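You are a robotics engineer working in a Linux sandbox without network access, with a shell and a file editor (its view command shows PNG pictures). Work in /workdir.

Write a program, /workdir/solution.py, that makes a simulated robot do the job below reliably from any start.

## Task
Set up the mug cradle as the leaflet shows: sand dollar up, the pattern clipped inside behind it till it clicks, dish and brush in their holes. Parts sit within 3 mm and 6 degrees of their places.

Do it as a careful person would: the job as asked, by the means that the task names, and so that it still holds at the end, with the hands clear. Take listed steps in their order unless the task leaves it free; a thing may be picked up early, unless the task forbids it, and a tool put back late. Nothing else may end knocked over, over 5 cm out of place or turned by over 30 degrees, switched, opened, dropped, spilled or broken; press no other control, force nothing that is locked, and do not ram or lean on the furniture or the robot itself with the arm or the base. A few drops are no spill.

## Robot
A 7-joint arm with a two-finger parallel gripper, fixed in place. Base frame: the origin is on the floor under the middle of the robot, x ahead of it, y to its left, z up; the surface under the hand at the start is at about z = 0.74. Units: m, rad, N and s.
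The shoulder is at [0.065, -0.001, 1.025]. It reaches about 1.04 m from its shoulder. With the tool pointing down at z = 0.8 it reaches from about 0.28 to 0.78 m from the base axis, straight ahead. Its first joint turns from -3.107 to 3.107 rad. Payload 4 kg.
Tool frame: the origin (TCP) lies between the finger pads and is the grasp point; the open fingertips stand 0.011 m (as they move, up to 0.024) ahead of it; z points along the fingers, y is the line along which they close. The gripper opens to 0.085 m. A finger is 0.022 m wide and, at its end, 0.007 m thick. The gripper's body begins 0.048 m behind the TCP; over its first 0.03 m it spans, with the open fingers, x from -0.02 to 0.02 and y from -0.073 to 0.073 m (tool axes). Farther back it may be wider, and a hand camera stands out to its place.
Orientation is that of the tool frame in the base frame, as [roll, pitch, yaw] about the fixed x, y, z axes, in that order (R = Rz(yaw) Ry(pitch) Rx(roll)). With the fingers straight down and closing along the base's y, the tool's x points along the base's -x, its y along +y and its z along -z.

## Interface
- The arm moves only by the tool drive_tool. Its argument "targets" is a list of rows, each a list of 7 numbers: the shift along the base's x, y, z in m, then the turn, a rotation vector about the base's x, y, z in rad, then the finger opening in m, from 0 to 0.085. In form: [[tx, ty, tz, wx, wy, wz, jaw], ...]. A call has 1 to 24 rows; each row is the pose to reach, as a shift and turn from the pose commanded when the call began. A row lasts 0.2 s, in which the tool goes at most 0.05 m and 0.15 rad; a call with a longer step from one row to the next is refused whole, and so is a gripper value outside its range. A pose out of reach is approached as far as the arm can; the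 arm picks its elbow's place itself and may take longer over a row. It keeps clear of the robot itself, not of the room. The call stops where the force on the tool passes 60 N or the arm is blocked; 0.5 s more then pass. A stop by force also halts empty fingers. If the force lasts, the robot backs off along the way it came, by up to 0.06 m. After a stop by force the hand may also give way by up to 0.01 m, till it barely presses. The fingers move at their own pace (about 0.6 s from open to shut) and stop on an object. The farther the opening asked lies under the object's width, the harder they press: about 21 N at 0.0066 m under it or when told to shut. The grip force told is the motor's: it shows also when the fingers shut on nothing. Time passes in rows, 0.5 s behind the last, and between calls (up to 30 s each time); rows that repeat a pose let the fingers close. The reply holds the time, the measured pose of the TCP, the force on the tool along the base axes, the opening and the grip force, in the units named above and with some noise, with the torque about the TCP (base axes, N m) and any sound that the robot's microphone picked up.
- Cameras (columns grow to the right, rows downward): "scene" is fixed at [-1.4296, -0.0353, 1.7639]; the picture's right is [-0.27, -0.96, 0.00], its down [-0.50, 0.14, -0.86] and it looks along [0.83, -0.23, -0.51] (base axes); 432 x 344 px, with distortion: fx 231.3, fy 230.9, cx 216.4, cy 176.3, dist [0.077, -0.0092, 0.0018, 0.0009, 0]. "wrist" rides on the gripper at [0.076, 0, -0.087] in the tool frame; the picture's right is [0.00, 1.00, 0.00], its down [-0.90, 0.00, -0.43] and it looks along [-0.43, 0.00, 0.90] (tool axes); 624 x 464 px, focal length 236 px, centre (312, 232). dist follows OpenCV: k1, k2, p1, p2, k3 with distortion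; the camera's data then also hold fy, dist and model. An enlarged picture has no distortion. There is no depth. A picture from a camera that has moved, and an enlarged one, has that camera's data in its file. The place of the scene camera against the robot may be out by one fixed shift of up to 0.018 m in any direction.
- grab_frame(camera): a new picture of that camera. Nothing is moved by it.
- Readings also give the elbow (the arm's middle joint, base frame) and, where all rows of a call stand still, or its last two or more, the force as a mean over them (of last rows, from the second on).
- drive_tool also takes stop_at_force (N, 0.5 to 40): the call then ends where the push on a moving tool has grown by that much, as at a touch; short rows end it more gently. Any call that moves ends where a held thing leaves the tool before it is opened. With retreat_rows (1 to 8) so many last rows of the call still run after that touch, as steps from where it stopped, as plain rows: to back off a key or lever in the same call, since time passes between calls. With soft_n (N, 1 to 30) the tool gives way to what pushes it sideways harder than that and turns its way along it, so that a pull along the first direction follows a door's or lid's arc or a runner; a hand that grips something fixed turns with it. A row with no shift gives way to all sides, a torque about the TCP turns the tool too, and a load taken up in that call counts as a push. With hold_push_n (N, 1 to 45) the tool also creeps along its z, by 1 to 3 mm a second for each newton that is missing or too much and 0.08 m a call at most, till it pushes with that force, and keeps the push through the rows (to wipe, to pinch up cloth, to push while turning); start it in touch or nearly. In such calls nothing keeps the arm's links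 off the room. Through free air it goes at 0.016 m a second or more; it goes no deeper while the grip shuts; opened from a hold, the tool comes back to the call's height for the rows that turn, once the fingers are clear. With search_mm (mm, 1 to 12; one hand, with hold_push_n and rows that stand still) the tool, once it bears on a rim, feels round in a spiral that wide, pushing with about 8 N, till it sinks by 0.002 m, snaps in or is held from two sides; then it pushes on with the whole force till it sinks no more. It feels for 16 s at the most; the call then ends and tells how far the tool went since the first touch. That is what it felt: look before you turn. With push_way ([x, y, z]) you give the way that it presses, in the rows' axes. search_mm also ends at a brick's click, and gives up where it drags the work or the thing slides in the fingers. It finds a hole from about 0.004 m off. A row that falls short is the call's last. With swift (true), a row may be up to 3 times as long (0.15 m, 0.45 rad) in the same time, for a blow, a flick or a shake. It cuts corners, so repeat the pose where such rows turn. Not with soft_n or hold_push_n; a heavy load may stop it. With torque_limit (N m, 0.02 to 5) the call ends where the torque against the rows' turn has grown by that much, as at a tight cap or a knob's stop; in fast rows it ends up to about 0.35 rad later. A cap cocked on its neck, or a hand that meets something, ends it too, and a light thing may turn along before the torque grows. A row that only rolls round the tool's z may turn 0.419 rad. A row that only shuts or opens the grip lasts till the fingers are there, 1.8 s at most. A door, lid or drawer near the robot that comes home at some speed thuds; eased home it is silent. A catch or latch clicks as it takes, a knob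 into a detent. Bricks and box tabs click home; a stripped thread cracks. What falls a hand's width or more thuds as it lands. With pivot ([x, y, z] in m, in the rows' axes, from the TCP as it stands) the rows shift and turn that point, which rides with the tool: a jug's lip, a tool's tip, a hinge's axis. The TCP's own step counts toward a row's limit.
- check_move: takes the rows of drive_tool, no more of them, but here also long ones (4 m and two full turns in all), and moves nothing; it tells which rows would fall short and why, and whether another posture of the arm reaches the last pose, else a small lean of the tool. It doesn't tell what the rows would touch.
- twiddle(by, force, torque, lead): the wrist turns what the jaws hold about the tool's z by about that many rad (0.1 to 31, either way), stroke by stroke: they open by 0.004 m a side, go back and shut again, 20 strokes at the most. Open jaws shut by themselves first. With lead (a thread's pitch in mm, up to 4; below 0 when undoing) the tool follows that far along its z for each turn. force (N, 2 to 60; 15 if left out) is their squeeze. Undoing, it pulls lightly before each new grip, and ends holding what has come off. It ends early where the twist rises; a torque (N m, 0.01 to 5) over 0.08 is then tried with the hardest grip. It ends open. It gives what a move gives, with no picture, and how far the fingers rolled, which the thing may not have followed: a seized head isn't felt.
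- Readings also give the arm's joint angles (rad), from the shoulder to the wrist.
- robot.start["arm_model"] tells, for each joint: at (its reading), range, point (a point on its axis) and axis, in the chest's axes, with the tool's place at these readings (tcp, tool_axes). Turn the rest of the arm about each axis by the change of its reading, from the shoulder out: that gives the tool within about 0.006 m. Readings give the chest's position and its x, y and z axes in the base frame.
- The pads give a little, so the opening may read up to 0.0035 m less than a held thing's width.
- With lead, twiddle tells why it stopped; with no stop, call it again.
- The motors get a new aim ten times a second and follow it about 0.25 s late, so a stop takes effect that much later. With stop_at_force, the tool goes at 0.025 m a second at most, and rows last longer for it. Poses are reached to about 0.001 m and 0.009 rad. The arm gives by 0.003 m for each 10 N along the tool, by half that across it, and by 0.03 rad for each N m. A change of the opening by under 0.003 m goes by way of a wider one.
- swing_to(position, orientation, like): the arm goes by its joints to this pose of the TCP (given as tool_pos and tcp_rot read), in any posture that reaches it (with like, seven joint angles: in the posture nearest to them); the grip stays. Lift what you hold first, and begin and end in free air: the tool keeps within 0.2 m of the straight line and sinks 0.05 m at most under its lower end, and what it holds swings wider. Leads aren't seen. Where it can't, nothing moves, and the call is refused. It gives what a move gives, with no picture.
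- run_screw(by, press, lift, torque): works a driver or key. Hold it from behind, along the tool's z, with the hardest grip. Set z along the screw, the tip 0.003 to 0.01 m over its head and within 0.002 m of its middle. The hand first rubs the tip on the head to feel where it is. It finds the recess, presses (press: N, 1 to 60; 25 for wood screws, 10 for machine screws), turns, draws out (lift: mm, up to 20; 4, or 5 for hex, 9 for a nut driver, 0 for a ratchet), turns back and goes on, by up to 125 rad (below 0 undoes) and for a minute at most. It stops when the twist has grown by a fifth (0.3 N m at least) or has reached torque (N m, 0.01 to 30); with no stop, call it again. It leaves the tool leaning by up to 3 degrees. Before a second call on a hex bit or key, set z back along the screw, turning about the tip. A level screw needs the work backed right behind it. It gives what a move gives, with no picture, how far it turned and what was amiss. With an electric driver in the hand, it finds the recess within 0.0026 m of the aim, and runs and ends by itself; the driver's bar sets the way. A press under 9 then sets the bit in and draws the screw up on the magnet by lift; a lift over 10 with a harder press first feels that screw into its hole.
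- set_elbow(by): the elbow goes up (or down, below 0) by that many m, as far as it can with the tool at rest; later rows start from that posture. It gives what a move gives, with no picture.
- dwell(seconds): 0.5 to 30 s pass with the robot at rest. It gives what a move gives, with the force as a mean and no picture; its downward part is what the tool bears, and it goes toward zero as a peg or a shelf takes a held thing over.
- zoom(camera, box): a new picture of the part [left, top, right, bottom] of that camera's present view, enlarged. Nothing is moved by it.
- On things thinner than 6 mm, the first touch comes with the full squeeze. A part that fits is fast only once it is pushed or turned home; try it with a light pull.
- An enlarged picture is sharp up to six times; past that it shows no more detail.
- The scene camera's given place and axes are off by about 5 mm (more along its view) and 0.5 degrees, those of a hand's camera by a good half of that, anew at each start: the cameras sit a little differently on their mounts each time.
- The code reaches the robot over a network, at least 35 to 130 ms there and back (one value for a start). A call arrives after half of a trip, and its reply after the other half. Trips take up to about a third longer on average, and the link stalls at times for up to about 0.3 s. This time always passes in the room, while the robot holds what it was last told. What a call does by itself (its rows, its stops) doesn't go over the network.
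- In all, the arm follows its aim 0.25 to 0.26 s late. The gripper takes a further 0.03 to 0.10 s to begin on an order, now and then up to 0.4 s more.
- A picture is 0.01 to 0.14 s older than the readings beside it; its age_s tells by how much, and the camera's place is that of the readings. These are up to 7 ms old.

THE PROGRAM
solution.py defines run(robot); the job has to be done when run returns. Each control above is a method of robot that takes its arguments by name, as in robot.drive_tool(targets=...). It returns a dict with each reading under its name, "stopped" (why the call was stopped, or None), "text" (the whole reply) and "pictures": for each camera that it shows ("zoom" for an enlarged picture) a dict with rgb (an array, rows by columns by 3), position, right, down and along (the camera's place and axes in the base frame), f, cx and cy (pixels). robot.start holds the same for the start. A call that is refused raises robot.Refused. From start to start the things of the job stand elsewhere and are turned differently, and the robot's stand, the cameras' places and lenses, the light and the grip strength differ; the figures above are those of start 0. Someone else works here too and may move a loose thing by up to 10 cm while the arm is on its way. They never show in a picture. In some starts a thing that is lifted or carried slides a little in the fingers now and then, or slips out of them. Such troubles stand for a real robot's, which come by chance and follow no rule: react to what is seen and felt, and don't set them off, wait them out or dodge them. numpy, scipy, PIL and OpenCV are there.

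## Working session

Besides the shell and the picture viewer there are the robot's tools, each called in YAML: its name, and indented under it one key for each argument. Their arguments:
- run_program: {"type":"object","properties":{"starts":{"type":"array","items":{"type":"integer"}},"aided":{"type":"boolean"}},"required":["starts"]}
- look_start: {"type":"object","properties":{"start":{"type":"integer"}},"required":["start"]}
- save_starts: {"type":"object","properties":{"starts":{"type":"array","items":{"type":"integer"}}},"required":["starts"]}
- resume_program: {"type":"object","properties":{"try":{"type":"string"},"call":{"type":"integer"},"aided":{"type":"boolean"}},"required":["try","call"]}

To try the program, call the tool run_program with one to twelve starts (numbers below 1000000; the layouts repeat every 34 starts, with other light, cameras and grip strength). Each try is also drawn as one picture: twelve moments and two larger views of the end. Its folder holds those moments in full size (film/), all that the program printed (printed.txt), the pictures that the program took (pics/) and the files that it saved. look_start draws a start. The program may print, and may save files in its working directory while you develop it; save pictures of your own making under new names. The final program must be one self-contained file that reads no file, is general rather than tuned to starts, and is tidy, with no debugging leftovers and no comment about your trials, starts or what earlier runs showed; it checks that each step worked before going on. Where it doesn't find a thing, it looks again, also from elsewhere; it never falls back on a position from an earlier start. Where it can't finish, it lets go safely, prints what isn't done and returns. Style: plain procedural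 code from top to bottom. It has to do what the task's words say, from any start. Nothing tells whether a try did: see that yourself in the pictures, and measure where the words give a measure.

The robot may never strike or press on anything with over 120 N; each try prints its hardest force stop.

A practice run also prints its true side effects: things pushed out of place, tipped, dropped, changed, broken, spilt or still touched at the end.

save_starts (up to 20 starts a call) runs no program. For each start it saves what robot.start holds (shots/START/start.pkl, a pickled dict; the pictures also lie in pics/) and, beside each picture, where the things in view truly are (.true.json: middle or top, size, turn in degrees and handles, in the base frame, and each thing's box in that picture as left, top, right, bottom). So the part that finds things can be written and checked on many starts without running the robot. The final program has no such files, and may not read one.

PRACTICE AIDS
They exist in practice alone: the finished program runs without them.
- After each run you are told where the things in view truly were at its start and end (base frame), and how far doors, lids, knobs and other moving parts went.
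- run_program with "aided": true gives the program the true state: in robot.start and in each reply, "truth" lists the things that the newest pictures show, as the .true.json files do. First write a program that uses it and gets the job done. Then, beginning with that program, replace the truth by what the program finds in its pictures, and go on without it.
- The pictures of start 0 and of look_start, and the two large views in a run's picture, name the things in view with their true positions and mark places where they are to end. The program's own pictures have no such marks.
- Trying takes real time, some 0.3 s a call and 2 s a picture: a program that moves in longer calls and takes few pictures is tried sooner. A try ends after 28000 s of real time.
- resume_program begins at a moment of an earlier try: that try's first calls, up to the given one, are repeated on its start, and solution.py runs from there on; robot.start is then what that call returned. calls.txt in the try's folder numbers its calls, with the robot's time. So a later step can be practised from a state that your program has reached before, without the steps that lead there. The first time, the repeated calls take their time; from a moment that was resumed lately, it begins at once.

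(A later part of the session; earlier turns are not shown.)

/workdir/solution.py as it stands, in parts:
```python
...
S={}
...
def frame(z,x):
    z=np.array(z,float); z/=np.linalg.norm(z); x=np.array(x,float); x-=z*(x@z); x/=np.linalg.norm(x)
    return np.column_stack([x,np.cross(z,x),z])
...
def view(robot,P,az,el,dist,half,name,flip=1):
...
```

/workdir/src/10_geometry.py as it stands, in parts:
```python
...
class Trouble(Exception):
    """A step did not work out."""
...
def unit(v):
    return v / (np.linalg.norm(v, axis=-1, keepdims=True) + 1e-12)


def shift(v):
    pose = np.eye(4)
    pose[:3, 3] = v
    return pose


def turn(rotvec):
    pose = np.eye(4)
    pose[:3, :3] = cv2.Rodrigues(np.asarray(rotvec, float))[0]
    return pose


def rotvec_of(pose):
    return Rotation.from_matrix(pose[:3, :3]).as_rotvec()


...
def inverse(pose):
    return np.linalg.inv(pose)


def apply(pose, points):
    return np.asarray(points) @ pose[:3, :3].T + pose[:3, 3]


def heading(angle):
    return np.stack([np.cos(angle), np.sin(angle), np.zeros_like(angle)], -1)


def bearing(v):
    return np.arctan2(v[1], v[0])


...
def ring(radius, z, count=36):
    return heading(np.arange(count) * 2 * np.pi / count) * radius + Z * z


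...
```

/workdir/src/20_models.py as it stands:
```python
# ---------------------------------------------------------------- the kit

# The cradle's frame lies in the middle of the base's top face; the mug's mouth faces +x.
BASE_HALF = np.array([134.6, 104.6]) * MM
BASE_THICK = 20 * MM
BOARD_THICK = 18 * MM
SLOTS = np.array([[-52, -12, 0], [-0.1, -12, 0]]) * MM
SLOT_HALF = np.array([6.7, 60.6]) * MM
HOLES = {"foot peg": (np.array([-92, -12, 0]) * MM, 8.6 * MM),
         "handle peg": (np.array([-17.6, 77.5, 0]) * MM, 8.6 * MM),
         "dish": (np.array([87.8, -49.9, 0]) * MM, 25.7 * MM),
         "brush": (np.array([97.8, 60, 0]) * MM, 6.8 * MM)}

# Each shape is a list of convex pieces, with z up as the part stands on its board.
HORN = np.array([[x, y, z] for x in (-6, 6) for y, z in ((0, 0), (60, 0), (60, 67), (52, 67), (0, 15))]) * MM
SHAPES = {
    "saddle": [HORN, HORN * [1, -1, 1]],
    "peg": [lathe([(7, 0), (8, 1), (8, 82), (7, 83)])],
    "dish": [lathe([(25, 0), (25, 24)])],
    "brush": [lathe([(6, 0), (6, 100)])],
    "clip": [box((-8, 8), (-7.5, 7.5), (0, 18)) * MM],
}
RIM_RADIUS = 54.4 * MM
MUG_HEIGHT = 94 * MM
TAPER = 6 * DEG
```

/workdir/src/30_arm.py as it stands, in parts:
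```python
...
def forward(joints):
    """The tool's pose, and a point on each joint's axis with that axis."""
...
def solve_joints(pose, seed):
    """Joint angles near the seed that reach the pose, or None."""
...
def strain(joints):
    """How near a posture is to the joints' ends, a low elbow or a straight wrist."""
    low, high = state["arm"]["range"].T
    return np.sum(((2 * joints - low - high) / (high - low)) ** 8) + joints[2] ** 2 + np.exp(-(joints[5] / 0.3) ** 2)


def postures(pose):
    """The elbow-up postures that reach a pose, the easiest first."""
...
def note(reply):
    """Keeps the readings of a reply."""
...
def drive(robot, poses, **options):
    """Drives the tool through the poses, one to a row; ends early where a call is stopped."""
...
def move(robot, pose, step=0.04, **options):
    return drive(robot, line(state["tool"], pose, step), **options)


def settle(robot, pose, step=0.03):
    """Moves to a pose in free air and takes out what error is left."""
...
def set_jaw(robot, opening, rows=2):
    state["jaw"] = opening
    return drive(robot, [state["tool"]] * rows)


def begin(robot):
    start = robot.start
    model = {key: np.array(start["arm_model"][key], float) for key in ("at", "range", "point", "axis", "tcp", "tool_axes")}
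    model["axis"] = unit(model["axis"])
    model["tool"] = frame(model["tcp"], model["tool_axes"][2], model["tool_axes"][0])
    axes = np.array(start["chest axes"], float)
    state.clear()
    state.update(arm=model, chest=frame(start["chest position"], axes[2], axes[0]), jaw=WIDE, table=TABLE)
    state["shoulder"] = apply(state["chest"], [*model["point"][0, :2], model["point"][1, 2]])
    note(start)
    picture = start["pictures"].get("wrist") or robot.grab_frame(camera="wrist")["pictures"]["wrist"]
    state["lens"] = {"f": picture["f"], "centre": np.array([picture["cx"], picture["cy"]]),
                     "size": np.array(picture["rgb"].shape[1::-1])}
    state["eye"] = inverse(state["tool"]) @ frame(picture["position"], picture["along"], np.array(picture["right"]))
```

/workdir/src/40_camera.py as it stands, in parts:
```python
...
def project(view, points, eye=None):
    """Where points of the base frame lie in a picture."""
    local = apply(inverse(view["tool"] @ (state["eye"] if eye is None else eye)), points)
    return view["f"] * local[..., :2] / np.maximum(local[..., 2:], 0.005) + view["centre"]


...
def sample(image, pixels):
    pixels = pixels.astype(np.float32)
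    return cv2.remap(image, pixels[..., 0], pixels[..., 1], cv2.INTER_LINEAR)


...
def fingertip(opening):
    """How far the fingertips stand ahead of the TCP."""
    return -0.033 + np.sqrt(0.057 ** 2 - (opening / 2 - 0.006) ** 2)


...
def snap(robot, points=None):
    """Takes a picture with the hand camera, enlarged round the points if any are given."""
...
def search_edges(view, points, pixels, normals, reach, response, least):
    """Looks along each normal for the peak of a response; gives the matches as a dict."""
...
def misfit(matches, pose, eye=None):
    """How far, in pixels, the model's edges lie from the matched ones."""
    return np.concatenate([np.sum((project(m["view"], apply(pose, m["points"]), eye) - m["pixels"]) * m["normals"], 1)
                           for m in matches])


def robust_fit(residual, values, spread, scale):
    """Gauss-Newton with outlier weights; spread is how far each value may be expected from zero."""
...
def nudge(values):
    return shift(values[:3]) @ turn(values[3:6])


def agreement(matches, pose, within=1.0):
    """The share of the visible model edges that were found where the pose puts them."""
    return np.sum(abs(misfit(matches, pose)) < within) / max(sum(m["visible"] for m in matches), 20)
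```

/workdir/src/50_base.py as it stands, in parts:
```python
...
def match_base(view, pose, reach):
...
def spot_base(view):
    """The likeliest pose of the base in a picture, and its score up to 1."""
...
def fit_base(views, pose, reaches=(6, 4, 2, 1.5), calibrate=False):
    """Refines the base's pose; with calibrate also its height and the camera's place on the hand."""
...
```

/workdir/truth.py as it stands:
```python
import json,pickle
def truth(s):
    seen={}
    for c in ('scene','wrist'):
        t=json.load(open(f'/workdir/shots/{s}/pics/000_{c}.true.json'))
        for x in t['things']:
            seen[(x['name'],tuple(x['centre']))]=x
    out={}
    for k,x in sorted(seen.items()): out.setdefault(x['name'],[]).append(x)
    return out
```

View /workdir/pics/a.png

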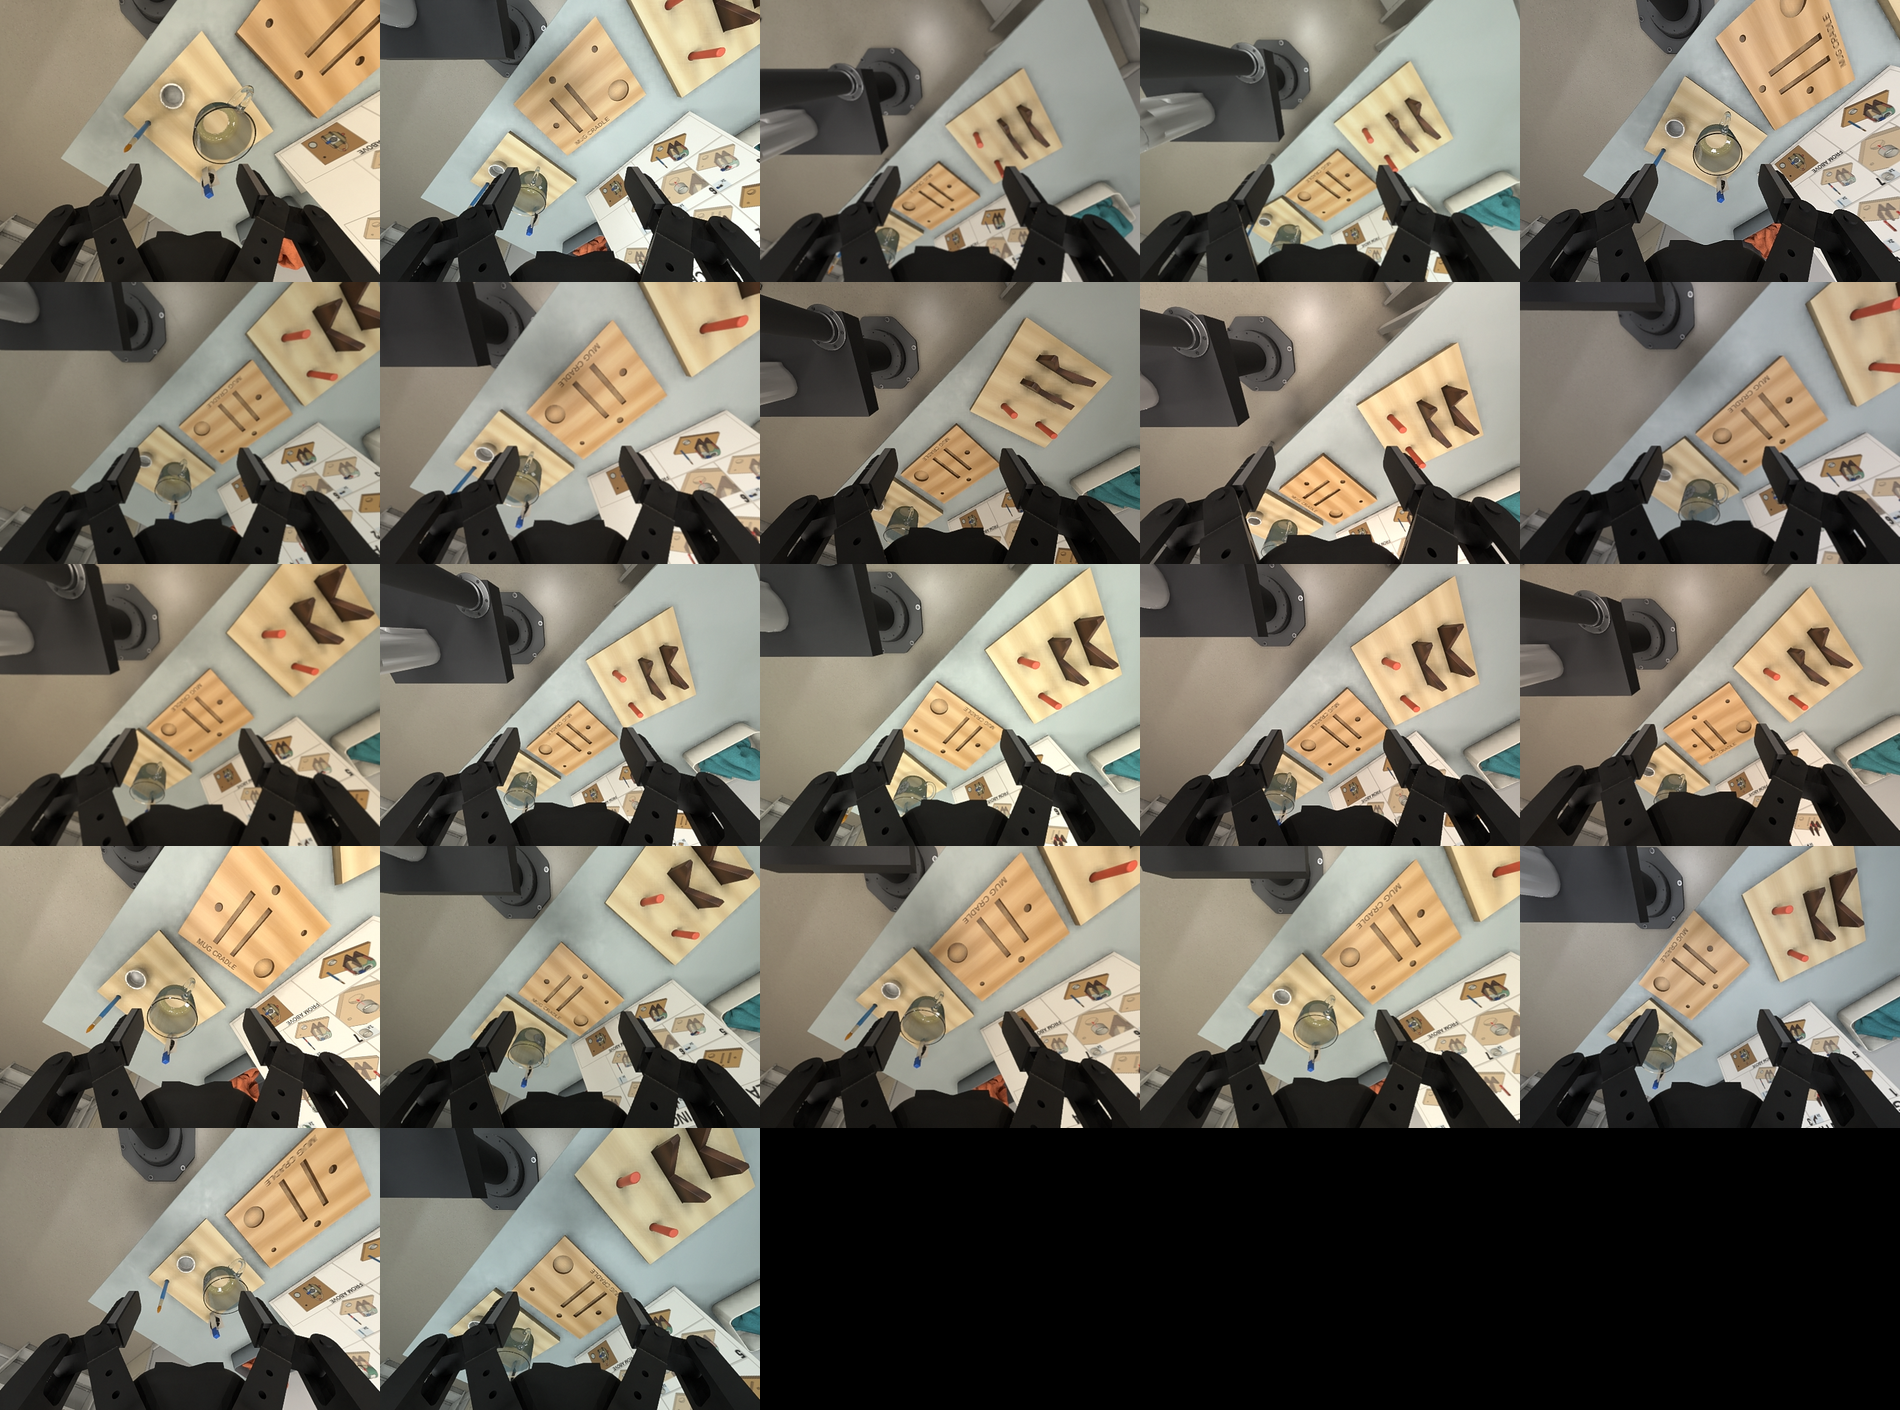

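```bash
cd /workdir; cat > src/55_outline.py <<'E'
# ---------------------------------------------------------------- fitting a part's outline

def ramp(value, low, high):
    return np.clip((value - low) / (high - low), 0, 1)


def likeness(kind, rgb):
    """How well colours suit a kind of part, from 0 to 1."""
    r, g, b = np.moveaxis(rgb * state["gain"] + 1, -1, 0)
    if kind == "saddle":
        return ramp(r, 150, 115) * ramp((r - g) / r, 0.1, 0.2) * ramp((r - g) / r, 0.56, 0.48)
    if kind == "peg":
        return ramp((r - g) / r, 0.3, 0.42) * ramp(r - g, 35, 55) * ramp((g - b) / r, 0.3, 0.22)
    if kind == "dish":
        return ramp((r - b) / r, 0.32, 0.22) * ramp(r, 50, 80)
    return ramp((b - r) / b, 0.15, 0.35) * ramp(b - g, 3, 12)


def outline(view, pieces, pose):
    """Points of a shape that lie on its outline in a picture, their pixels and outward normals."""
    hulls, points, normals, owner = [], [], [], []
    for number, piece in enumerate(pieces):
        pixels = np.clip(project(view, apply(pose, piece)), -3e3, 3e3).astype(np.float32)
        order = cv2.convexHull(pixels, returnPoints=False).ravel()
        order = np.r_[order, order[0]]
        sides = np.diff(pixels[order], axis=0)
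        outward = unit(sides[:, ::-1] * [1, -1])
        length = np.r_[0, np.cumsum(np.linalg.norm(sides, axis=1))]
        place = np.interp(np.linspace(0, length[-1], 140, endpoint=False), length, np.arange(len(order)))
        side, part = np.minimum(place.astype(int), len(sides) - 1), (place % 1)[:, None]
        points.append(piece[order[side]] * (1 - part) + piece[order[side + 1]] * part)
        normals.append(outward[side])
        owner.append(np.full(len(side), number))
        hulls.append((outward, np.sum(outward * pixels[order[:-1]], 1)))
    points, normals, owner = np.vstack(points), np.vstack(normals), np.concatenate(owner)
    pixels = project(view, apply(pose, points))
    keep = np.ones(len(points), bool)
    for number, (outward, offset) in enumerate(hulls):
        keep &= (owner == number) | (((pixels + 2 * normals) @ outward.T - offset).max(1) > 0)
    return points[keep], pixels[keep], normals[keep]


def match_outline(view, kind, pose, reach, floor):
    points, pixels, normals = outline(view, SHAPES[kind], pose)
    shown = apply(pose, points)[:, 2] > floor

    def colour_edge(track):
        rgb = sample(view["rgb"], track)
        like = likeness(kind, rgb)
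        change = 4 * np.linalg.norm(gaussian_filter1d(rgb, 1.6, axis=1, order=1), axis=2)
        gate = np.roll(like, 10, 1) * (1 - 0.8 * np.roll(like, -12, 1))
        return change * cv2.dilate(gate, np.ones((1, 7)))

    return search_edges(view, points[shown], pixels[shown], normals[shown], reach, colour_edge, 3)


def fit_part(views, kind, pose, spread, reaches=(12, 7, 4, 2), floor=0.0):
    """Refines a part's pose; spread gives the leeway along and about its own axes. Also gives the agreement."""
    pivot = shift(np.vstack(SHAPES[kind]).mean(0))
    values = np.zeros(6)

    def posed(v):
        return pose @ pivot @ nudge(v) @ inverse(pivot)

    for reach in reaches:
        matches = [match_outline(view, kind, posed(values), reach, floor) for view in views]
        values = robust_fit(lambda v: misfit(matches, posed(v)), values, np.array(spread) + 1e-6, reach / 4)
    return posed(values), agreement(matches, posed(values), 1.5)


E
cat > src/60_travel.py <<'E'
# ---------------------------------------------------------------- moving through free air

def surface_points(kind):
    """Points spread over a part, to keep the arm clear of it."""
    if kind == "mug":
        body = np.vstack([ring(0.056 - (MUG_HEIGHT - z) * TAPER, z, 24) for z in np.linspace(0.012, MUG_HEIGHT, 6)])
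        arc = np.linspace(-1.6, 1.6, 9)
        return np.vstack([body, np.c_[0.058 + 0.038 * np.cos(arc), 0 * arc, 0.055 + 0.033 * np.sin(arc)]])
    if kind == "saddle":
        return np.array([[x, y, min(67, 15 + abs(y))] for x in (-6, 6) for y in range(-60, 61, 8)]
                        + [[x, y, z] for x in (-6, 6) for y in (-60, 60) for z in range(0, 60, 12)]) * MM
    if kind == "clip":
        return np.vstack([box((-8, 8), (-8, 8), (0, 18)), box((-28, 0, 28), (0, 14), (-62, -35, -8))]) * MM
    radius, height = {"peg": (0.008, 0.083), "dish": (0.025, 0.024), "brush": (0.006, 0.15)}[kind]
    return np.vstack([ring(radius, z, 12 if kind == "dish" else 6) for z in np.linspace(0, height, int(height / 0.015) + 2)])


def obstacles(skip=()):
    clouds = [apply(pose, surface_points(KINDS[name])) for name, pose in state["seen"].items() if name not in skip]
    return np.vstack(clouds + [np.zeros((1, 3))])


def hand_boxes(opening):
    """Boxes round fingers, knuckles, palm, camera and wrist, as low and high corners in the tool frame."""
    half, tip = opening / 2, fingertip(opening)
    wide = 0.06 + 0.15 * opening
    return np.array([[(-0.011, half, tip - 0.04), (0.011, half + 0.011, tip)],
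                     [(-0.011, -half - 0.011, tip - 0.04), (0.011, -half, tip)],
                     [(-0.018, half, -0.048), (0.018, half + 0.031, tip - 0.038)],
                     [(-0.018, -half - 0.031, -0.048), (0.018, -half, tip - 0.038)],
                     [(-0.02, -wide, -0.11), (0.02, wide, -0.048)],
                     [(-0.038, -0.045, -0.15), (0.038, 0.045, -0.075)],
                     [(0.03, -0.045, -0.135), (0.098, 0.045, -0.075)],
                     [(-0.045, -0.045, -0.36), (0.045, 0.045, -0.15)]])


def box_distance(boxes, points):
    outside = np.maximum(np.maximum(boxes[:, None, 0] - points, points - boxes[:, None, 1]), 0)
    return np.sqrt(np.min(np.sum(outside ** 2, 2)))


def headroom(points):
    """The least height of points over the boards, and over the leaflet that leans behind the cradle."""
    offset = points - state["base"][:3, 3]
    behind, aside = offset @ state["back"], offset @ np.cross(Z, state["back"])
    leaflet = np.clip((behind - 0.15) * 1.37, 0, 0.28) * (abs(aside) < 0.3)
    return np.min(points[:, 2] - state["table"] - np.maximum(leaflet, BOARD_THICK))


def clearance(tool, opening, cloud):
    """How far the hand stays from the things in the cloud and from what lies under it."""
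    boxes = hand_boxes(opening)
    corners = boxes[:, np.indices((2, 2, 2)).reshape(3, -1).T, np.arange(3)].reshape(-1, 3)
    return min(box_distance(boxes, apply(inverse(tool), cloud)), headroom(apply(tool, corners)))


def path_clearance(path):
    """The clearance of hand and load at each posture of a path."""
    cloud, result = obstacles(), []
    load = surface_points(KINDS[state["held"]]) if state["held"] else None
    for joints in path:
        tool = forward(joints)[0]
        room = clearance(tool, max(state["opening"], state["jaw"]), cloud)
        if load is not None:
            part = tool @ state["grip"]
            bounds = np.array([[load.min(0), load.max(0)]])
            room = min(room, box_distance(bounds, apply(inverse(part), cloud)), headroom(apply(part, load)))
        result.append(room)
    return np.array(result)


def raised(joints, height):
    """A posture like the given one with the TCP at least that high, drawn in or out as reach demands."""
    tool = forward(joints)[0]
    if tool[2, 3] >= height:
        return joints
    outward = unit((tool[:3, 3] - state["shoulder"]) * [1, 1, 0])
    for pull in (0, -0.03, 0.03, -0.06, 0.06, -0.1, -0.15):
        found = solve_joints(shift(Z * (height - tool[2, 3]) + outward * pull) @ tool, joints)
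        if found is not None and found[3] > 0.3:
            return found
    return joints


def joint_path(corners, pace):
    """Postures through the corners, a row apart, with a gentle start and end."""
    fine = np.vstack([np.linspace(a, b, 12) for a, b in zip(corners, corners[1:])])
    tools = [forward(joints)[0] for joints in fine]
    steps = np.array([gap(a, b) for a, b in zip(tools, tools[1:])]) / [0.044, 0.135]
    rows = np.r_[0, np.cumsum(np.maximum(steps.max(1), abs(np.diff(fine, axis=0)).max(1) / 0.15))] / pace
    count = int(np.ceil(rows[-1])) + 2
    speed = np.minimum(1, np.minimum(np.arange(1, count + 1), np.arange(count, 0, -1)) / 3)
    marks = np.cumsum(speed) / speed.sum() * rows[-1]
    return np.column_stack([np.interp(marks, rows, column) for column in fine.T])


def swing(robot, pose, joints):
    orientation = Rotation.from_matrix(pose[:3, :3]).as_euler("xyz")
    return note(robot.swing_to(position=pose[:3, 3].tolist(), orientation=orientation.tolist(), like=joints.tolist()))


def travel(robot, pose, joints):
    """Takes the tool over everything on the table to a pose, arriving in the given posture."""
    start, best = state["joints"], (-1, None)
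    ends = path_clearance([start, joints])
    for height in (0, 0.2, 0.26, 0.32, 0.38):
        level = state["table"] + height
        path = joint_path([start, raised(start, level), raised(joints, level), joints], 0.8 if state["held"] else 1)
        tips = np.array([forward(q)[0][:3, 3] for q in path])
        away = np.linalg.norm(tips[:, None] - [state["tool"][:3, 3], pose[:3, 3]], axis=2)
        margin = np.min(path_clearance(path) - np.minimum(0.04, (ends + 0.2 * away).min(1) - 0.003))
        if margin > best[0]:
            best = (margin, path)
        if margin > 0:
            break
    path = best[1]
    poses = [forward(q)[0] for q in path]
    if start[5] * joints[5] < 0:
        for row in np.linspace(-1, len(path) - 1, len(path) // 8 + 2).astype(int)[1:]:
            swing(robot, poses[row], path[row])
    else:
        drive(robot, poses[:-1] + [pose])
    if gap(state["tool"], pose)[0] > 0.003 or abs(state["joints"] - joints).max() > 0.5:
        if np.linalg.norm(state["force"]) > 25:
            raise Trouble("the arm met something on its way")
        nearest = int(np.argmin([gap(state["tool"], p) @ np.array([1, 0.3]) for p in poses]))
        for row in np.linspace(nearest, len(path) - 1, (len(path) - nearest) // 8 + 2).astype(int)[1:]:
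            swing(robot, poses[row], path[row])


def effort(joints, origin):
    """The cost of going to a posture from another."""
    return strain(joints) + 0.15 * abs(joints - origin).max() + 0.6 * (joints[5] * origin[5] < 0)


def look_from(robot, target, distance, directions):
    """Brings the camera to that distance from the target, looking along the first good direction."""
    cloud, options = obstacles(), []
    sight = frame(state["eye"][:3, 3], [-0.1, 0, 1], X)
    for rank, direction in enumerate(directions):
        for roll in np.arange(0, 360, 15) * DEG:
            tool = frame(target - unit(direction) * distance, direction, heading(roll)) @ inverse(sight)
            if clearance(tool, WIDE, cloud) > 0.03:
                options += [(effort(q, state["joints"]) + 0.4 * rank, tool, q) for q in postures(tool)]
    if not options:
        raise Trouble("no place to look from is in reach")
    _, tool, joints = min(options, key=lambda option: option[0])
    travel(robot, tool, joints)


def slanted(angle, slant):
    """A direction that leans from straight down towards a bearing."""
    return heading(angle) * np.sin(slant) - Z * np.cos(slant)


def from_above(target):
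    return [slanted(bearing(target), slant * DEG) for slant in (0, 12, 24, -12, 36)]


E
cat > src/65_survey.py <<'E'
# ---------------------------------------------------------------- the first look round

def base_corners(pose):
    return apply(pose, box((-0.15, 0.15), (-0.12, 0.12), (0,)))


def overview(robot, middle):
    """A wide picture from high over a point, with the row of boards running across it."""
    for slant in (0, 10, 20, 30):
        direction = slanted(bearing(middle), slant * DEG)
        tool = frame(middle - 0.48 * direction, direction, heading(bearing(middle))) @ shift(-state["eye"][:3, 3])
        for joints in postures(tool)[:1]:
            travel(robot, tool, joints)
            return snap(robot)
    raise Trouble("no place to look from is in reach")


def survey(robot):
    """Finds the base, and from three pictures of it the camera's true place on the hand."""
    top = state["table"] + BASE_THICK
    first = bearing(state["tool"][:3, 3])
    guesses = [heading(first + degrees * DEG) * 0.55 + Z * top for degrees in (0, -35, 35, -70, 70)]
    pose, score = spot_base(snap(robot))
    if score > 0.5:
        guesses.insert(0, pose[:3, 3])
    for guess in guesses:
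        state.update(base=shift(guess), back=heading(bearing(guess)))
        views = [overview(robot, guess)]
        pose, share = fit_base(views, spot_base(views[0])[0])
        if share > 0.55:
            break
    else:
        raise Trouble("the cradle base is nowhere in sight")
    middle = pose[:3, 3]
    state.update(base=pose, back=heading(bearing(middle)))
    if np.linalg.norm(middle - guess) > 0.06:
        views = [overview(robot, middle)]
    for side in (-1, 1):
        across = bearing(middle) + side * 80 * DEG
        for slant in (28, 20, 10, 0):
            direction = slanted(across, slant * DEG)
            tool = frame(middle - 0.31 * direction, direction, heading(across)) @ shift(-state["eye"][:3, 3])
            found = postures(tool)
            if found:
                travel(robot, tool, found[0])
                views.append(snap(robot, base_corners(pose)))
                break
    state["base"], share = fit_base(views, pose, (14, 10, 7, 4, 2, 1.5), calibrate=True)
    if share < 0.6:
        raise Trouble("the pictures of the cradle base do not agree")
    state["table"] = state["base"][2, 3] - BASE_THICK
    wood = apply(state["base"], box(np.linspace(-0.12, 0.12, 20), np.linspace(-0.09, 0.09, 20), (0,)))
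    state["gain"] = (np.array([213, 165, 112]) / np.median(sample(views[0]["rgb"], project(views[0], wood)[None])[0], 0)).astype(np.float32)
    return views


E
sed -i 's/jaw=WIDE, table=TABLE)/jaw=WIDE, table=TABLE,\n                 seen={}, held=None)/' src/30_arm.py
cat >> src/20_models.py <<'E'
KINDS = {"rear saddle": "saddle", "front saddle": "saddle", "foot peg": "peg", "handle peg": "peg",
         "mug": "mug", "clip": "clip", "dish": "dish", "brush": "brush"}


E
cat > rec.py <<'E'

# ======== development recorder
import pickle as _pk, traceback as _tb, time as _time, sys as _sys
np.set_printoptions(precision=2,suppress=True,linewidth=200)
_LOG=[]; _VIEWS=[]; _TRUE={}; _TXT=[]
NAMES={'saddle':'notched saddle','peg':'red peg','dish':'paint dish','brush':'chubby blue brush','clip':'pattern clip','mug':'frosted glass mug'}
def pp(T): return f"{np.round(T[:3,3]*1000,1)} {np.round(Rotation.from_matrix(T[:3,:3]).as_euler('xyz',degrees=True),1)}"
def dbg(*a): _TXT.append(f"[c{len(_LOG)} v{len(_VIEWS)-1}] "+' '.join(pp(x) if isinstance(x,np.ndarray) and x.shape==(4,4) else (f'{x:.4g}' if isinstance(x,(float,np.floating)) else str(x)) for x in a))
class _Rec:
    def __init__(s,r): s.r=r; s.start=r.start; s.Refused=r.Refused
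    def __getattr__(s,n):
        f=getattr(s.r,n)
        def g(**k):
            who='/'.join(x.name for x in _tb.extract_stack()[-5:-1])
            try: r=f(**k)
            except s.Refused as e:
                _LOG.append(f'{len(_LOG)+1} {n} REFUSED {e} {who}'); dbg('REFUSED',n,e); raise
            o={a:b for a,b in k.items() if a not in('targets','like','position','orientation')}
            L=f"{len(_LOG)+1} {n[:5]} {len(k.get('targets',[]))} {o or ''} "
            if 'tool_pos' in r:
                known=('t:','tool_pos','tcp_rot','contact_force','wrist_torque','opening','grip_force','joint angles','elbow','chest','truth')
                extra=[l for l in r['text'].split('\n') if not l.startswith(known)]
                L+=f"t{r['t']} p{r['tool_pos']} F{r['contact_force']} M{r['wrist_torque']} o{r['opening']} g{r['grip_force']} q{np.round(r['joint angles'],1)} {r['stopped'] or ''} {extra or ''}"
                snd=[l for l in extra if any(w in l for w in ('sound','click','thud','left','reach','crack'))]
                if snd: dbg('   !',snd)
            if r.get('truth'): _TRUE['now']=r['truth']; _TRUE.setdefault('all',[]).append((len(_LOG)+1,r['truth']))
            _LOG.append(L+' '+who); return r
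        return g
_mv=make_view
def make_view(picture,tool,opening):
    _VIEWS.append(dict(png=cv2.imencode('.png',picture['rgb'])[1],pic={k:v for k,v in picture.items() if k!='rgb'},tool=tool,opening=opening,call=len(_LOG),truth=_TRUE.get('now'),who=[x.name for x in _tb.extract_stack()[-6:-2]],state=_pk.dumps({k:v for k,v in state.items() if k!='views'})))
    v=_mv(picture,tool,opening); v['id']=len(_VIEWS)-1; return v
_run=run
def run(robot):
    try: _run(_Rec(robot))
    except Exception: dbg(_tb.format_exc()); print(_tb.format_exc()[-600:]); raise
    finally:
        open('log.txt','w').write('\n'.join(_LOG)+'\n'); open('dbg.txt','w').write('\n'.join(_TXT)+'\n'); _pk.dump(_VIEWS,open('views.pkl','wb'))
E
cat > build.sh <<'E'
#!/bin/bash
cd /workdir; cat src/[0-9]*.py "$@" rec.py > solution.py; python3 -c "import solution"
E
chmod +x build.sh
cat >> dev.py <<'E'
def loadrun(D):
    if not os.path.isdir(D): D=glob.glob(f'/workdir/runs/{D}*')[0]
    return pickle.load(open(D+'/views.pkl','rb'))
def getview(V,i,setstate=True):
    r=V[i]
    if setstate: state.update(pickle.loads(r['state']))
    v=make_view({**r['pic'],'rgb':cv2.imdecode(r['png'],1)},r['tool'],r['opening']); v['truth']=r['truth']; v['id']=i; return v
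def draw(v,kind,pose,col=(0,255,0),im=None):
    im=v['rgb'].copy() if im is None else im
    for p in outline(v,SHAPES[kind],pose)[1]: cv2.circle(im,(int(p[0]*8),int(p[1]*8)),4,col,-1,shift=3)
    return im
E
cat > exp1.py <<'E'
def tpose(kind,x):
    T=shift([*x['centre'][:2],x['foot_top_z'][0]])@turn(Z*x['yaw']*DEG)
    if kind=='clip': T=T@shift([0,-0.002,0.063])
    if kind=='mug': T=T@shift([0.0205,0,0])@turn(Z*np.pi)
    return T
def tr(kind):
    t=_TRUE['now']; t=t['things'] if isinstance(t,dict) else t
    return [x for x in t if x['name']==NAMES[kind]]
def goto(robot,T):
    q=min(postures(T),key=lambda q:effort(q,state['joints'])); travel(robot,T,q)
def simple(robot,name,pose,G,goal,width):
    kind=KINDS[name]; state['seen'].pop(name,None); state['jaw']=width+0.025
    goto(robot,shift(Z*0.09)@pose@G)
    v=snap(robot,apply(pose,surface_points(kind)*1.3))
    p2,a=fit_part([v],kind,pose,[.005,.005,.0003,.005,.005,.1*(kind=='saddle')],floor=0.76); dbg(name,pose,p2,a); pose=p2
    settle(robot,pose@G); set_jaw(robot,0.0)
    state['grip']=inverse(state['tool'])@pose; state['held']=name
    move(robot,shift(Z*0.02)@state['tool'],0.007); move(robot,shift(Z*0.08)@state['tool'])
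    goto(robot,shift(Z*0.11)@goal@G); settle(robot,shift(Z*0.012)@goal@G)
    v=snap(robot); b,a=fit_base([v],state['base']); dbg('base',inverse(state['base'])@b,a)
    p2,a=fit_part([v],kind,state['tool']@state['grip'],[.002,.002,.002,.05,.05,.01]); dbg('inhand',inverse(state['tool']@state['grip'])@p2,a)
    move(robot,shift(-Z*0.02)@goal@G,0.002,stop_at_force=5)
    dbg('depth',inverse(goal)@state['tool']@state['grip'],state['force'])
    drive(robot,[state['tool']]*6,hold_push_n=12)
    dbg('depth',inverse(goal)@state['tool']@state['grip'],state['force'])
    set_jaw(robot,width+0.02); state['held']=None; state['seen'][name]=shift(-Z*0.012)@goal
    move(robot,shift(Z*0.1)@state['tool']); snap(robot); dbg(tr(kind))
def run(robot):
    begin(robot); e0=state['eye']; views=survey(robot); dbg(state['base'],inverse(e0)@state['eye'],state['gain'])
    _TRUE['now']=_VIEWS[views[0]['id']]['truth']
    L={k:[tpose(k,x) for x in tr(k)] for k in NAMES}; dbg(_TRUE['now'])
    for n,k in KINDS.items(): state['seen'][n]=L[k].pop(0)
    B=state['base']; S=dict(state['seen'])
    for n,s in zip(('rear saddle','front saddle'),SLOTS):
        simple(robot,n,S[n],frame([0,-0.03,0.048],-Z,Y),B@shift(s),0.012)
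    for n,x in (('foot peg',-X),('handle peg',Y)):
        simple(robot,n,S[n],frame([0,0,0.07],-Z,x),B@shift(HOLES[n][0]),0.016)
E
./build.sh exp1.py
```

```text
(no output)
```

run_program:
  starts: [1]
  aided: true

```text
start 1: the program ran to its end; ended at 126 s after 84 calls; force stops 0; side effects: none; picture: runs/006_start1/film.png
truly, at the start (base frame, m): cradle base middle [0.468, 0.07, 0.75], turned -90.0 degrees; notched saddle middle [0.459, 0.465, 0.779], turned -99.0 degrees; notched saddle middle [0.45, 0.405, 0.779], turned -99.0 degrees; frosted glass mug middle [0.461, -0.181, 0.805], turned -70.0 degrees; paint dish middle [0.358, -0.23, 0.77], turned -90.0 degrees; chubby blue brush middle [0.363, -0.32, 0.821], turned -90.0 degrees; pattern clip middle [0.555, -0.305, 0.816], turned -90.0 degrees; mug board middle [0.448, -0.23, 0.789], turned -90.0 degrees; leaflet middle [0.743, 0.046, 0.873], turned -88.0 degrees
truly, at the end (base frame, m): cradle base middle [0.468, 0.07, 0.75], turned -90.0 degrees; notched saddle middle [0.456, 0.122, 0.783], turned -90.0 degrees; red peg middle [0.456, 0.162, 0.791], turned -89.0 degrees; notched saddle middle [0.456, 0.07, 0.783], turned -90.0 degrees; red peg middle [0.545, 0.088, 0.791], turned -89.0 degrees; frosted glass mug middle [0.461, -0.181, 0.805], turned -70.0 degrees; paint dish middle [0.358, -0.23, 0.77], turned -90.0 degrees; chubby blue brush middle [0.363, -0.32, 0.821], turned -90.0 degrees; pattern clip middle [0.555, -0.305, 0.816], turned -90.0 degrees; leaflet middle [0.743, 0.046, 0.873], turned -88.0 degrees; cradle parts board middle [0.449, 0.395, 0.749], turned -99.0 degrees; mug board middle [0.448, -0.23, 0.789], turned -90.0 degrees
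```

```bash
cd /workdir; D=$(ls -d runs/* | tail -1); cut -c1-330 $D/dbg.txt
```

```text
[c10 v3] [468.1  70.3 760.4] [  0.   -0.  -89.6] [ 0.7  0.1 -3.6] [ 0.   0.1 -0.3] [0.96 0.95 0.89]
[c10 v3] [{'name': 'cradle base', 'centre': [0.468, 0.07, 0.75], 'size': [0.27, 0.21, 0.02], 'yaw': -90.0, 'tilt': 0, 'foot_top_z': [0.74, 0.76]}, {'name': 'notched saddle', 'centre': [0.459, 0.465, 0.779], 'size': [0.012, 0.12, 0.067], 'yaw': -99.0, 'tilt': 0, 'foot_top_z': [0.746, 0.813]}, {'name': 'red peg', 'centre': [0.38, 
[c13 v4] rear saddle [459. 465. 746.] [  0.   0. -99.] [460.  463.7 745.9] [  0.1   0.2 -98.4] 0.695
[c25 v5] base [ 0.7  0.8 -0. ] [ 0.  0. -0.] 0.7773
[c25 v5] inhand [ 0.7 -1.2 -0.8] [-0.8  0.3  0.1] 0.9882
[c26 v5] depth [  0.2   0.9 -10.3] [ 0.4  0.3 -0.2] [ 0.3 -0.5  0.7]
[c27 v5] depth [  0.1   1.  -10.4] [ 0.5  0.2 -0.2] [-0.4 -1.1 11.9]
[c30 v6] [{'name': 'notched saddle', 'centre': [0.456, 0.122, 0.783], 'size': [0.012, 0.12, 0.067], 'yaw': -90.0, 'tilt': 0, 'foot_top_z': [0.75, 0.817]}, {'name': 'notched saddle', 'centre': [0.45, 0.405, 0.779], 'size': [0.012, 0.12, 0.067], 'yaw': -99.0, 'tilt': 0, 'foot_top_z': [0.746, 0.813]}]
[c32 v7] front saddle [450. 405. 746.] [  0.   0. -99.] [451.  404.1 745.8] [  0.2  -0.2 -98.3] 0.7259
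[c43 v8] base [ 1.   0.4 -0. ] [ 0.   0.  -0.1] 0.686
[c43 v8] inhand [ 0.9 -1.  -0.6] [-0.8  0.5  0. ] 0.9884
[c44 v8] depth [ -0.    0.7 -10.8] [-0.2 -0.6  0.1] [ 0.   0.2 -0.4]
[c45 v8] depth [ -0.    1.  -10.9] [-0.1 -0.6  0.1] [-2.8  0.4 11.3]
[c48 v9] [{'name': 'notched saddle', 'centre': [0.456, 0.122, 0.783], 'size': [0.012, 0.12, 0.067], 'yaw': -90.0, 'tilt': 0, 'foot_top_z': [0.75, 0.817]}, {'name': 'notched saddle', 'centre': [0.456, 0.07, 0.783], 'size': [0.012, 0.12, 0.067], 'yaw': -90.0, 'tilt': 0, 'foot_top_z': [0.75, 0.817]}]
[c50 v10] foot peg [380. 340. 746.] [  0.   0. -99.] [380.5 340.1 745.6] [ -0.2  -0.2 -99. ] 1
[c61 v11] base [-0.9  1.2 -0. ] [-0. -0.  0.] 0.6339
[c61 v11] inhand [ 0.6  0.9 -0.6] [ 0.2  0.2 -0. ] 0.7586
[c62 v11] depth [ -0.6  -0.2 -10.7] [-0.6  0.2 -0. ] [ 0.4 -0.7  1. ]
[c63 v11] depth [ -0.5  -0.1 -10.9] [-0.4  0.1 -0. ] [-1.6 -0.6 11.4]
[c66 v12] [{'name': 'red peg', 'centre': [0.456, 0.162, 0.791], 'size': [0.016, 0.016, 0.083], 'yaw': -89.0, 'tilt': 0, 'foot_top_z': [0.75, 0.833]}, {'name': 'red peg', 'centre': [0.498, 0.322, 0.787], 'size': [0.016, 0.016, 0.083], 'yaw': -99.0, 'tilt': 0, 'foot_top_z': [0.746, 0.829]}]
[c68 v13] handle peg [498. 322. 746.] [  0.   0. -99.] [498.6 321.1 745.6] [ -0.2   0.1 -99. ] 0.9808
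[c79 v14] base [ 1.6  0.7 -0. ] [-0.  0.  0.] 0.92
[c79 v14] inhand [ 1.2 -0.5 -0.7] [ 0.2 -0.4 -0. ] 0.8182
[c80 v14] depth [  0.4  -0.5 -11. ] [-0.2  0.3  0.3] [1.3 0.2 0.5]
[c81 v14] depth [  0.4   0.9 -11.1] [-0.   0.3  0.3] [-1.4 -0.6 11.4]
[c84 v15] [{'name': 'red peg', 'centre': [0.456, 0.162, 0.791], 'size': [0.016, 0.016, 0.083], 'yaw': -89.0, 'tilt': 0, 'foot_top_z': [0.75, 0.833]}, {'name': 'red peg', 'centre': [0.545, 0.088, 0.791], 'size': [0.016, 0.016, 0.083], 'yaw': -89.0, 'tilt': 0, 'foot_top_z': [0.75, 0.833]}]
```

```bash
cd /workdir; python3 - <<'E'
from dev import *
V=loadrun('006')
for i,r in enumerate(V):
    p=r['pic']; C=frame(p['position'],p['along'],np.array(p['right'])); E=inverse(r['tool'])@C
    print(i,r['call'],(E[:3,3]*1000).round(2),rotvec_of(inverse(frame([0,0,0],[-.4307,0,.9025],Y))@E)*1000,p['age_s'],'world',((C[:3,3]-apply(r['tool'],[0.0763,0,-0.087]))*1000).round(2),p['f'],p['cx'],p['cy'])
vs=[getview(V,i) for i in (1,2,3)]; getview(V,4)
for v in vs+[getview(V,i,False) for i in (0,5,8,11,14)]:
    m=match_base(v,state['base'],3); e=misfit([m],state['base']); print(v['id'],len(e),np.median(abs(e)))
E
sed -n '2,30p' runs/006*/log.txt | cut -c1-220
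```

```text
0 1 [ 76.6   0.7 -87.1] [-0.   -1.59  0.33] 0.099 world [-0.3  0.7  0.1] 235.8 312.0 232.0
1 4 [ 76.11  -0.47 -87.5 ] [ 0.84 -2.55  2.73] 0.102 world [-0.25  0.44  0.5 ] 235.8 312.0 232.0
2 6 [ 76.08   0.27 -87.63] [0.37 1.03 2.13] 0.108 world [-0.41  0.39  0.45] 383.9 316.1 377.7
3 10 [ 77.03  -0.75 -86.81] [1.1  0.78 2.06] 0.105 world [-0.73  0.76  0.18] 419.2 307.6 412.4
4 13 [ 75.42  -1.12 -87.31] [-0.26 -1.11 -0.33] 0.107 world [-0.69  1.25  0.3 ] 414.4 322.5 333.9
5 25 [ 75.73  -0.78 -87.25] [ 0.87 -0.9   1.45] 0.09 world [-0.57  0.78  0.25] 235.8 312.0 232.0
6 30 [ 75.7   -0.57 -86.7 ] [-1.35 -0.85  1.99] 0.094 world [-0.6   0.57 -0.31] 235.8 312.0 232.0
7 32 [ 75.68  -0.71 -87.08] [ 0.24 -0.12  1.31] 0.103 world [-0.51  0.8   0.08] 415.6 315.5 329.8
8 43 [ 76.15  -1.11 -86.92] [-0.94 -0.29  1.55] 0.084 world [-0.16  1.11 -0.07] 235.8 312.0 232.0
9 48 [ 76.32  -1.06 -86.67] [-0.72 -1.02  1.17] 0.092 world [ 0.01  1.06 -0.33] 235.8 312.0 232.0
10 50 [ 77.17  -0.62 -87.14] [-0.14 -0.74  1.43] 0.107 world [-0.48  0.96  0.14] 1176.4 327.0 274.4
11 61 [ 77.19  -0.52 -87.05] [ 0.07 -1.17  1.55] 0.104 world [-0.53  0.88  0.05] 235.8 312.0 232.0
12 66 [ 77.3   -0.19 -87.3 ] [0.4  0.59 1.38] 0.079 world [-0.19  1.    0.3 ] 235.8 312.0 232.0
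13 68 [ 75.66  -1.   -87.05] [ 1.29 -0.02  2.04] 0.085 world [-0.48  1.09  0.05] 1176.4 324.5 274.4
14 79 [ 75.91  -0.95 -86.3 ] [-3.63 -1.4   1.5 ] 0.097 world [-0.4   0.95 -0.7 ] 235.8 312.0 232.0
15 84 [ 76.04  -0.93 -87.15] [ 1.4  -0.06  2.11] 0.085 world [-0.27  0.93  0.15] 235.8 312.0 232.0
1 304 0.11574067131796476
2 299 0.1136423675651426
3 304 0.12150639781332769
0 302 0.6302376129361021
5 201 1.1530291885406296
8 179 1.2984097711982565
11 76 1.3328995079676922
14 95 1.1593664044969227
2 drive 24  t5.7 p[0.4061, 0.0399, 1.1449] F[0.7, 0.6, 0.7] M[0.02, 0.02, -0.01] o0.085 g0.0 q[ 0.1  0.1  0.   1.5 -0.   1.6 -0.2]  ["joints allow a turn about the tool's z of: [2.793, -3.316]"] survey/overview/travel/dr
3 drive 3  t7.0 p[0.3934, 0.0571, 1.1528] F[0.6, 0.1, 0.4] M[-0.03, 0.0, 0.02] o0.085 g0.1 q[ 0.2  0.1 -0.   1.5 -0.   1.6 -0. ]  ["joints allow a turn about the tool's z of: [2.967, -2.967]"] survey/overview/travel/driv
4 grab_ 0 {'camera': 'wrist'}  run/survey/overview/snap
5 drive 18  t11.5 p[0.4124, 0.2333, 0.9202] F[0.3, -0.2, -0.4] M[-0.02, 0.03, 0.0] o0.085 g0.1 q[ 0.9  0.6  0.1  1.6  0.4  1.2 -2.3]  ["joints allow a turn about the tool's z of: [2.269, -6.109]"] run/survey/travel/drive
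6 zoom 0 {'camera': 'wrist', 'box': [118, 0, 501, 285]}  run/run/survey/snap
7 drive 24  t17.1 p[0.4518, -0.011, 0.904] F[-0.6, -0.9, 0.1] M[0.1, 0.01, -0.04] o0.085 g0.0 q[-0.6  0.6 -0.6  1.6  0.1  1.2  0.8]  ["joints allow a turn about the tool's z of: [5.061, -3.316]"] run/survey/travel/drive
8 drive 9  t19.5 p[0.4613, -0.1022, 0.9215] F[0.4, 0.7, 0.4] M[0.06, 0.01, -0.02] o0.085 g0.1 q[-1.1  0.8 -0.9  1.7  0.1  1.1  1.8]  ["joints allow a turn about the tool's z of: [5.585, -2.269]"] run/survey/travel/drive
9 swing 0  t22.7 p[0.4619, -0.1016, 0.921] F[-1.0, -0.1, 0.2] M[0.0, 0.0, -0.05] o0.085 g0.1 q[-0.6  0.5 -0.   1.7 -0.4  1.2  2.3]   run/survey/travel/swing
10 zoom 0 {'camera': 'wrist', 'box': [139, 0, 490, 261]}  run/run/survey/snap
11 drive 24  t28.4 p[0.4346, 0.4595, 0.8839] F[-0.6, -0.4, -0.4] M[-0.02, 0.03, 0.0] o0.0378 g0.0 q[ 1.1  0.8  0.5  1.2 -0.4  1.2 -0.8]  ["joints allow a turn about the tool's z of: [2.618, -4.538]"] simple/goto/travel/d
12 drive 1  t29.2 p[0.4281, 0.4688, 0.8839] F[-0.1, 0.1, -0.9] M[-0.05, 0.01, 0.0] o0.0378 g0.1 q[ 1.1  0.8  0.5  1.2 -0.4  1.2 -0.8]  ["joints allow a turn about the tool's z of: [2.618, -4.538]"] simple/goto/travel/dri
13 zoom 0 {'camera': 'wrist', 'box': [129, 42, 483, 306]}  run/run/simple/snap
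14 drive 4  t30.7 p[0.4304, 0.4682, 0.7934] F[-0.2, -0.4, -0.4] M[0.02, 0.0, 0.01] o0.0378 g0.0 q[ 1.1  1.   0.5  1.3 -0.5  1.  -0.7]  ["joints allow a turn about the tool's z of: [2.618, -4.712]"] simple/settle/move/dri
15 drive 1  t31.5 p[0.4293, 0.4686, 0.794] F[0.2, 0.8, 0.1] M[-0.03, -0.01, -0.01] o0.0373 g0.0 q[ 1.1  0.9  0.5  1.3 -0.4  1.  -0.7]  ["joints allow a turn about the tool's z of: [2.618, -4.712]"] simple/settle/move/dri
16 drive 1  t32.4 p[0.4319, 0.4671, 0.7935] F[0.7, -0.2, 0.3] M[-0.01, -0.01, -0.03] o0.0376 g0.0 q[ 1.1  1.   0.5  1.3 -0.5  1.  -0.7]  ["joints allow a turn about the tool's z of: [2.618, -4.712]"] simple/settle/move/d
17 drive 2  t33.8 p[0.4303, 0.468, 0.7939] F[0.7, 0.5, 0.7] M[0.01, 0.04, 0.06] o0.0119 g25.7 q[ 1.1  1.   0.5  1.3 -0.5  1.  -0.7]  ['mean force: [0.21, -0.14, 0.17]', "joints allow a turn about the tool's z of: [2.618,
18 drive 3  t35.0 p[0.4308, 0.4678, 0.8143] F[0.5, -0.5, 0.4] M[0.02, 0.01, -0.02] o0.0119 g25.9 q[ 1.1  0.9  0.5  1.2 -0.4  1.1 -0.8]  ["joints allow a turn about the tool's z of: [2.618, -4.712]"] run/simple/move/drive
19 drive 2  t36.1 p[0.4309, 0.468, 0.8943] F[0.5, -0.4, -0.7] M[0.0, 0.01, -0.01] o0.0119 g25.5 q[ 1.1  0.8  0.5  1.2 -0.4  1.2 -0.8]  ["joints allow a turn about the tool's z of: [2.618, -4.538]"] run/simple/move/drive
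20 drive 15  t39.8 p[0.425, 0.1219, 0.9184] F[-1.0, -0.2, 0.2] M[-0.04, 0.02, 0.01] o0.0119 g25.5 q[ 0.7  0.4  0.5  1.9 -0.2  0.9 -0.1]  ["joints allow a turn about the tool's z of: [4.014, -4.538]"] simple/goto/travel/d
21 swing 0  t42.1 p[0.4258, 0.1223, 0.9188] F[0.3, 0.4, -0.4] M[0.01, 0.01, 0.06] o0.0119 g25.6 q[ 0.3  0.3 -0.   1.9  0.   0.9 -0.3]   simple/goto/travel/swing
22 drive 4  t43.5 p[0.4255, 0.1212, 0.8206] F[0.2, 0.0, 0.6] M[0.02, 0.03, 0.01] o0.0119 g25.8 q[ 0.3  0.5 -0.   2.   0.   0.6 -0.3]  ["joints allow a turn about the tool's z of: [3.84, -4.538]"] simple/settle/move/drive
23 drive 1  t44.3 p[0.4266, 0.1224, 0.8204] F[0.3, -0.4, 0.1] M[0.02, 0.03, -0.03] o0.0119 g25.5 q[ 0.3  0.5 -0.   2.   0.   0.6 -0.3]  ["joints allow a turn about the tool's z of: [3.84, -4.538]"] simple/settle/move/dri
24 drive 1  t45.1 p[0.4254, 0.1223, 0.82] F[-0.2, -1.2, -0.2] M[0.01, 0.03, 0.0] o0.0119 g25.7 q[ 0.3  0.5 -0.   2.   0.   0.6 -0.3]  ["joints allow a turn about the tool's z of: [3.84, -4.538]"] simple/settle/move/drive
25 grab_ 0 {'camera': 'wrist'}  run/run/simple/snap
26 drive 16 {'stop_at_force': 5} t48.6 p[0.4265, 0.1217, 0.798] F[0.3, -0.5, 0.7] M[0.0, -0.02, -0.02] o0.0119 g25.8 q[ 0.3  0.6 -0.   2.  -0.   0.5 -0.3] stopped in row 14: the force on the tool changed by as much as wa
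27 drive 6 {'hold_push_n': 12} t50.5 p[0.4265, 0.1219, 0.7978] F[-0.4, -1.1, 11.9] M[-0.06, 0.05, 0.02] o0.0119 g25.4 q[ 0.3  0.6 -0.   2.  -0.   0.5 -0.3]  ['mean force: [0.41, -0.88, 10.38]', "joints allow a turn about
28 drive 2  t52.1 p[0.4266, 0.1219, 0.7979] F[0.5, 0.1, 0.2] M[0.01, -0.03, -0.01] o0.0319 g0.1 q[ 0.3  0.6 -0.   2.  -0.   0.5 -0.3]  ['mean force: [0.01, -0.1, -0.15]', "joints allow a turn about the tool's z of: [3.84
29 drive 3  t53.3 p[0.4258, 0.1219, 0.8934] F[0.4, -0.3, 0.7] M[0.0, 0.0, 0.01] o0.0319 g0.0 q[ 0.3  0.4 -0.   2.  -0.   0.8 -0.3]  ["joints allow a turn about the tool's z of: [4.014, -4.538]"] run/simple/move/drive
30 grab_ 0 {'camera': 'wrist'}  run/run/simple/snap
```

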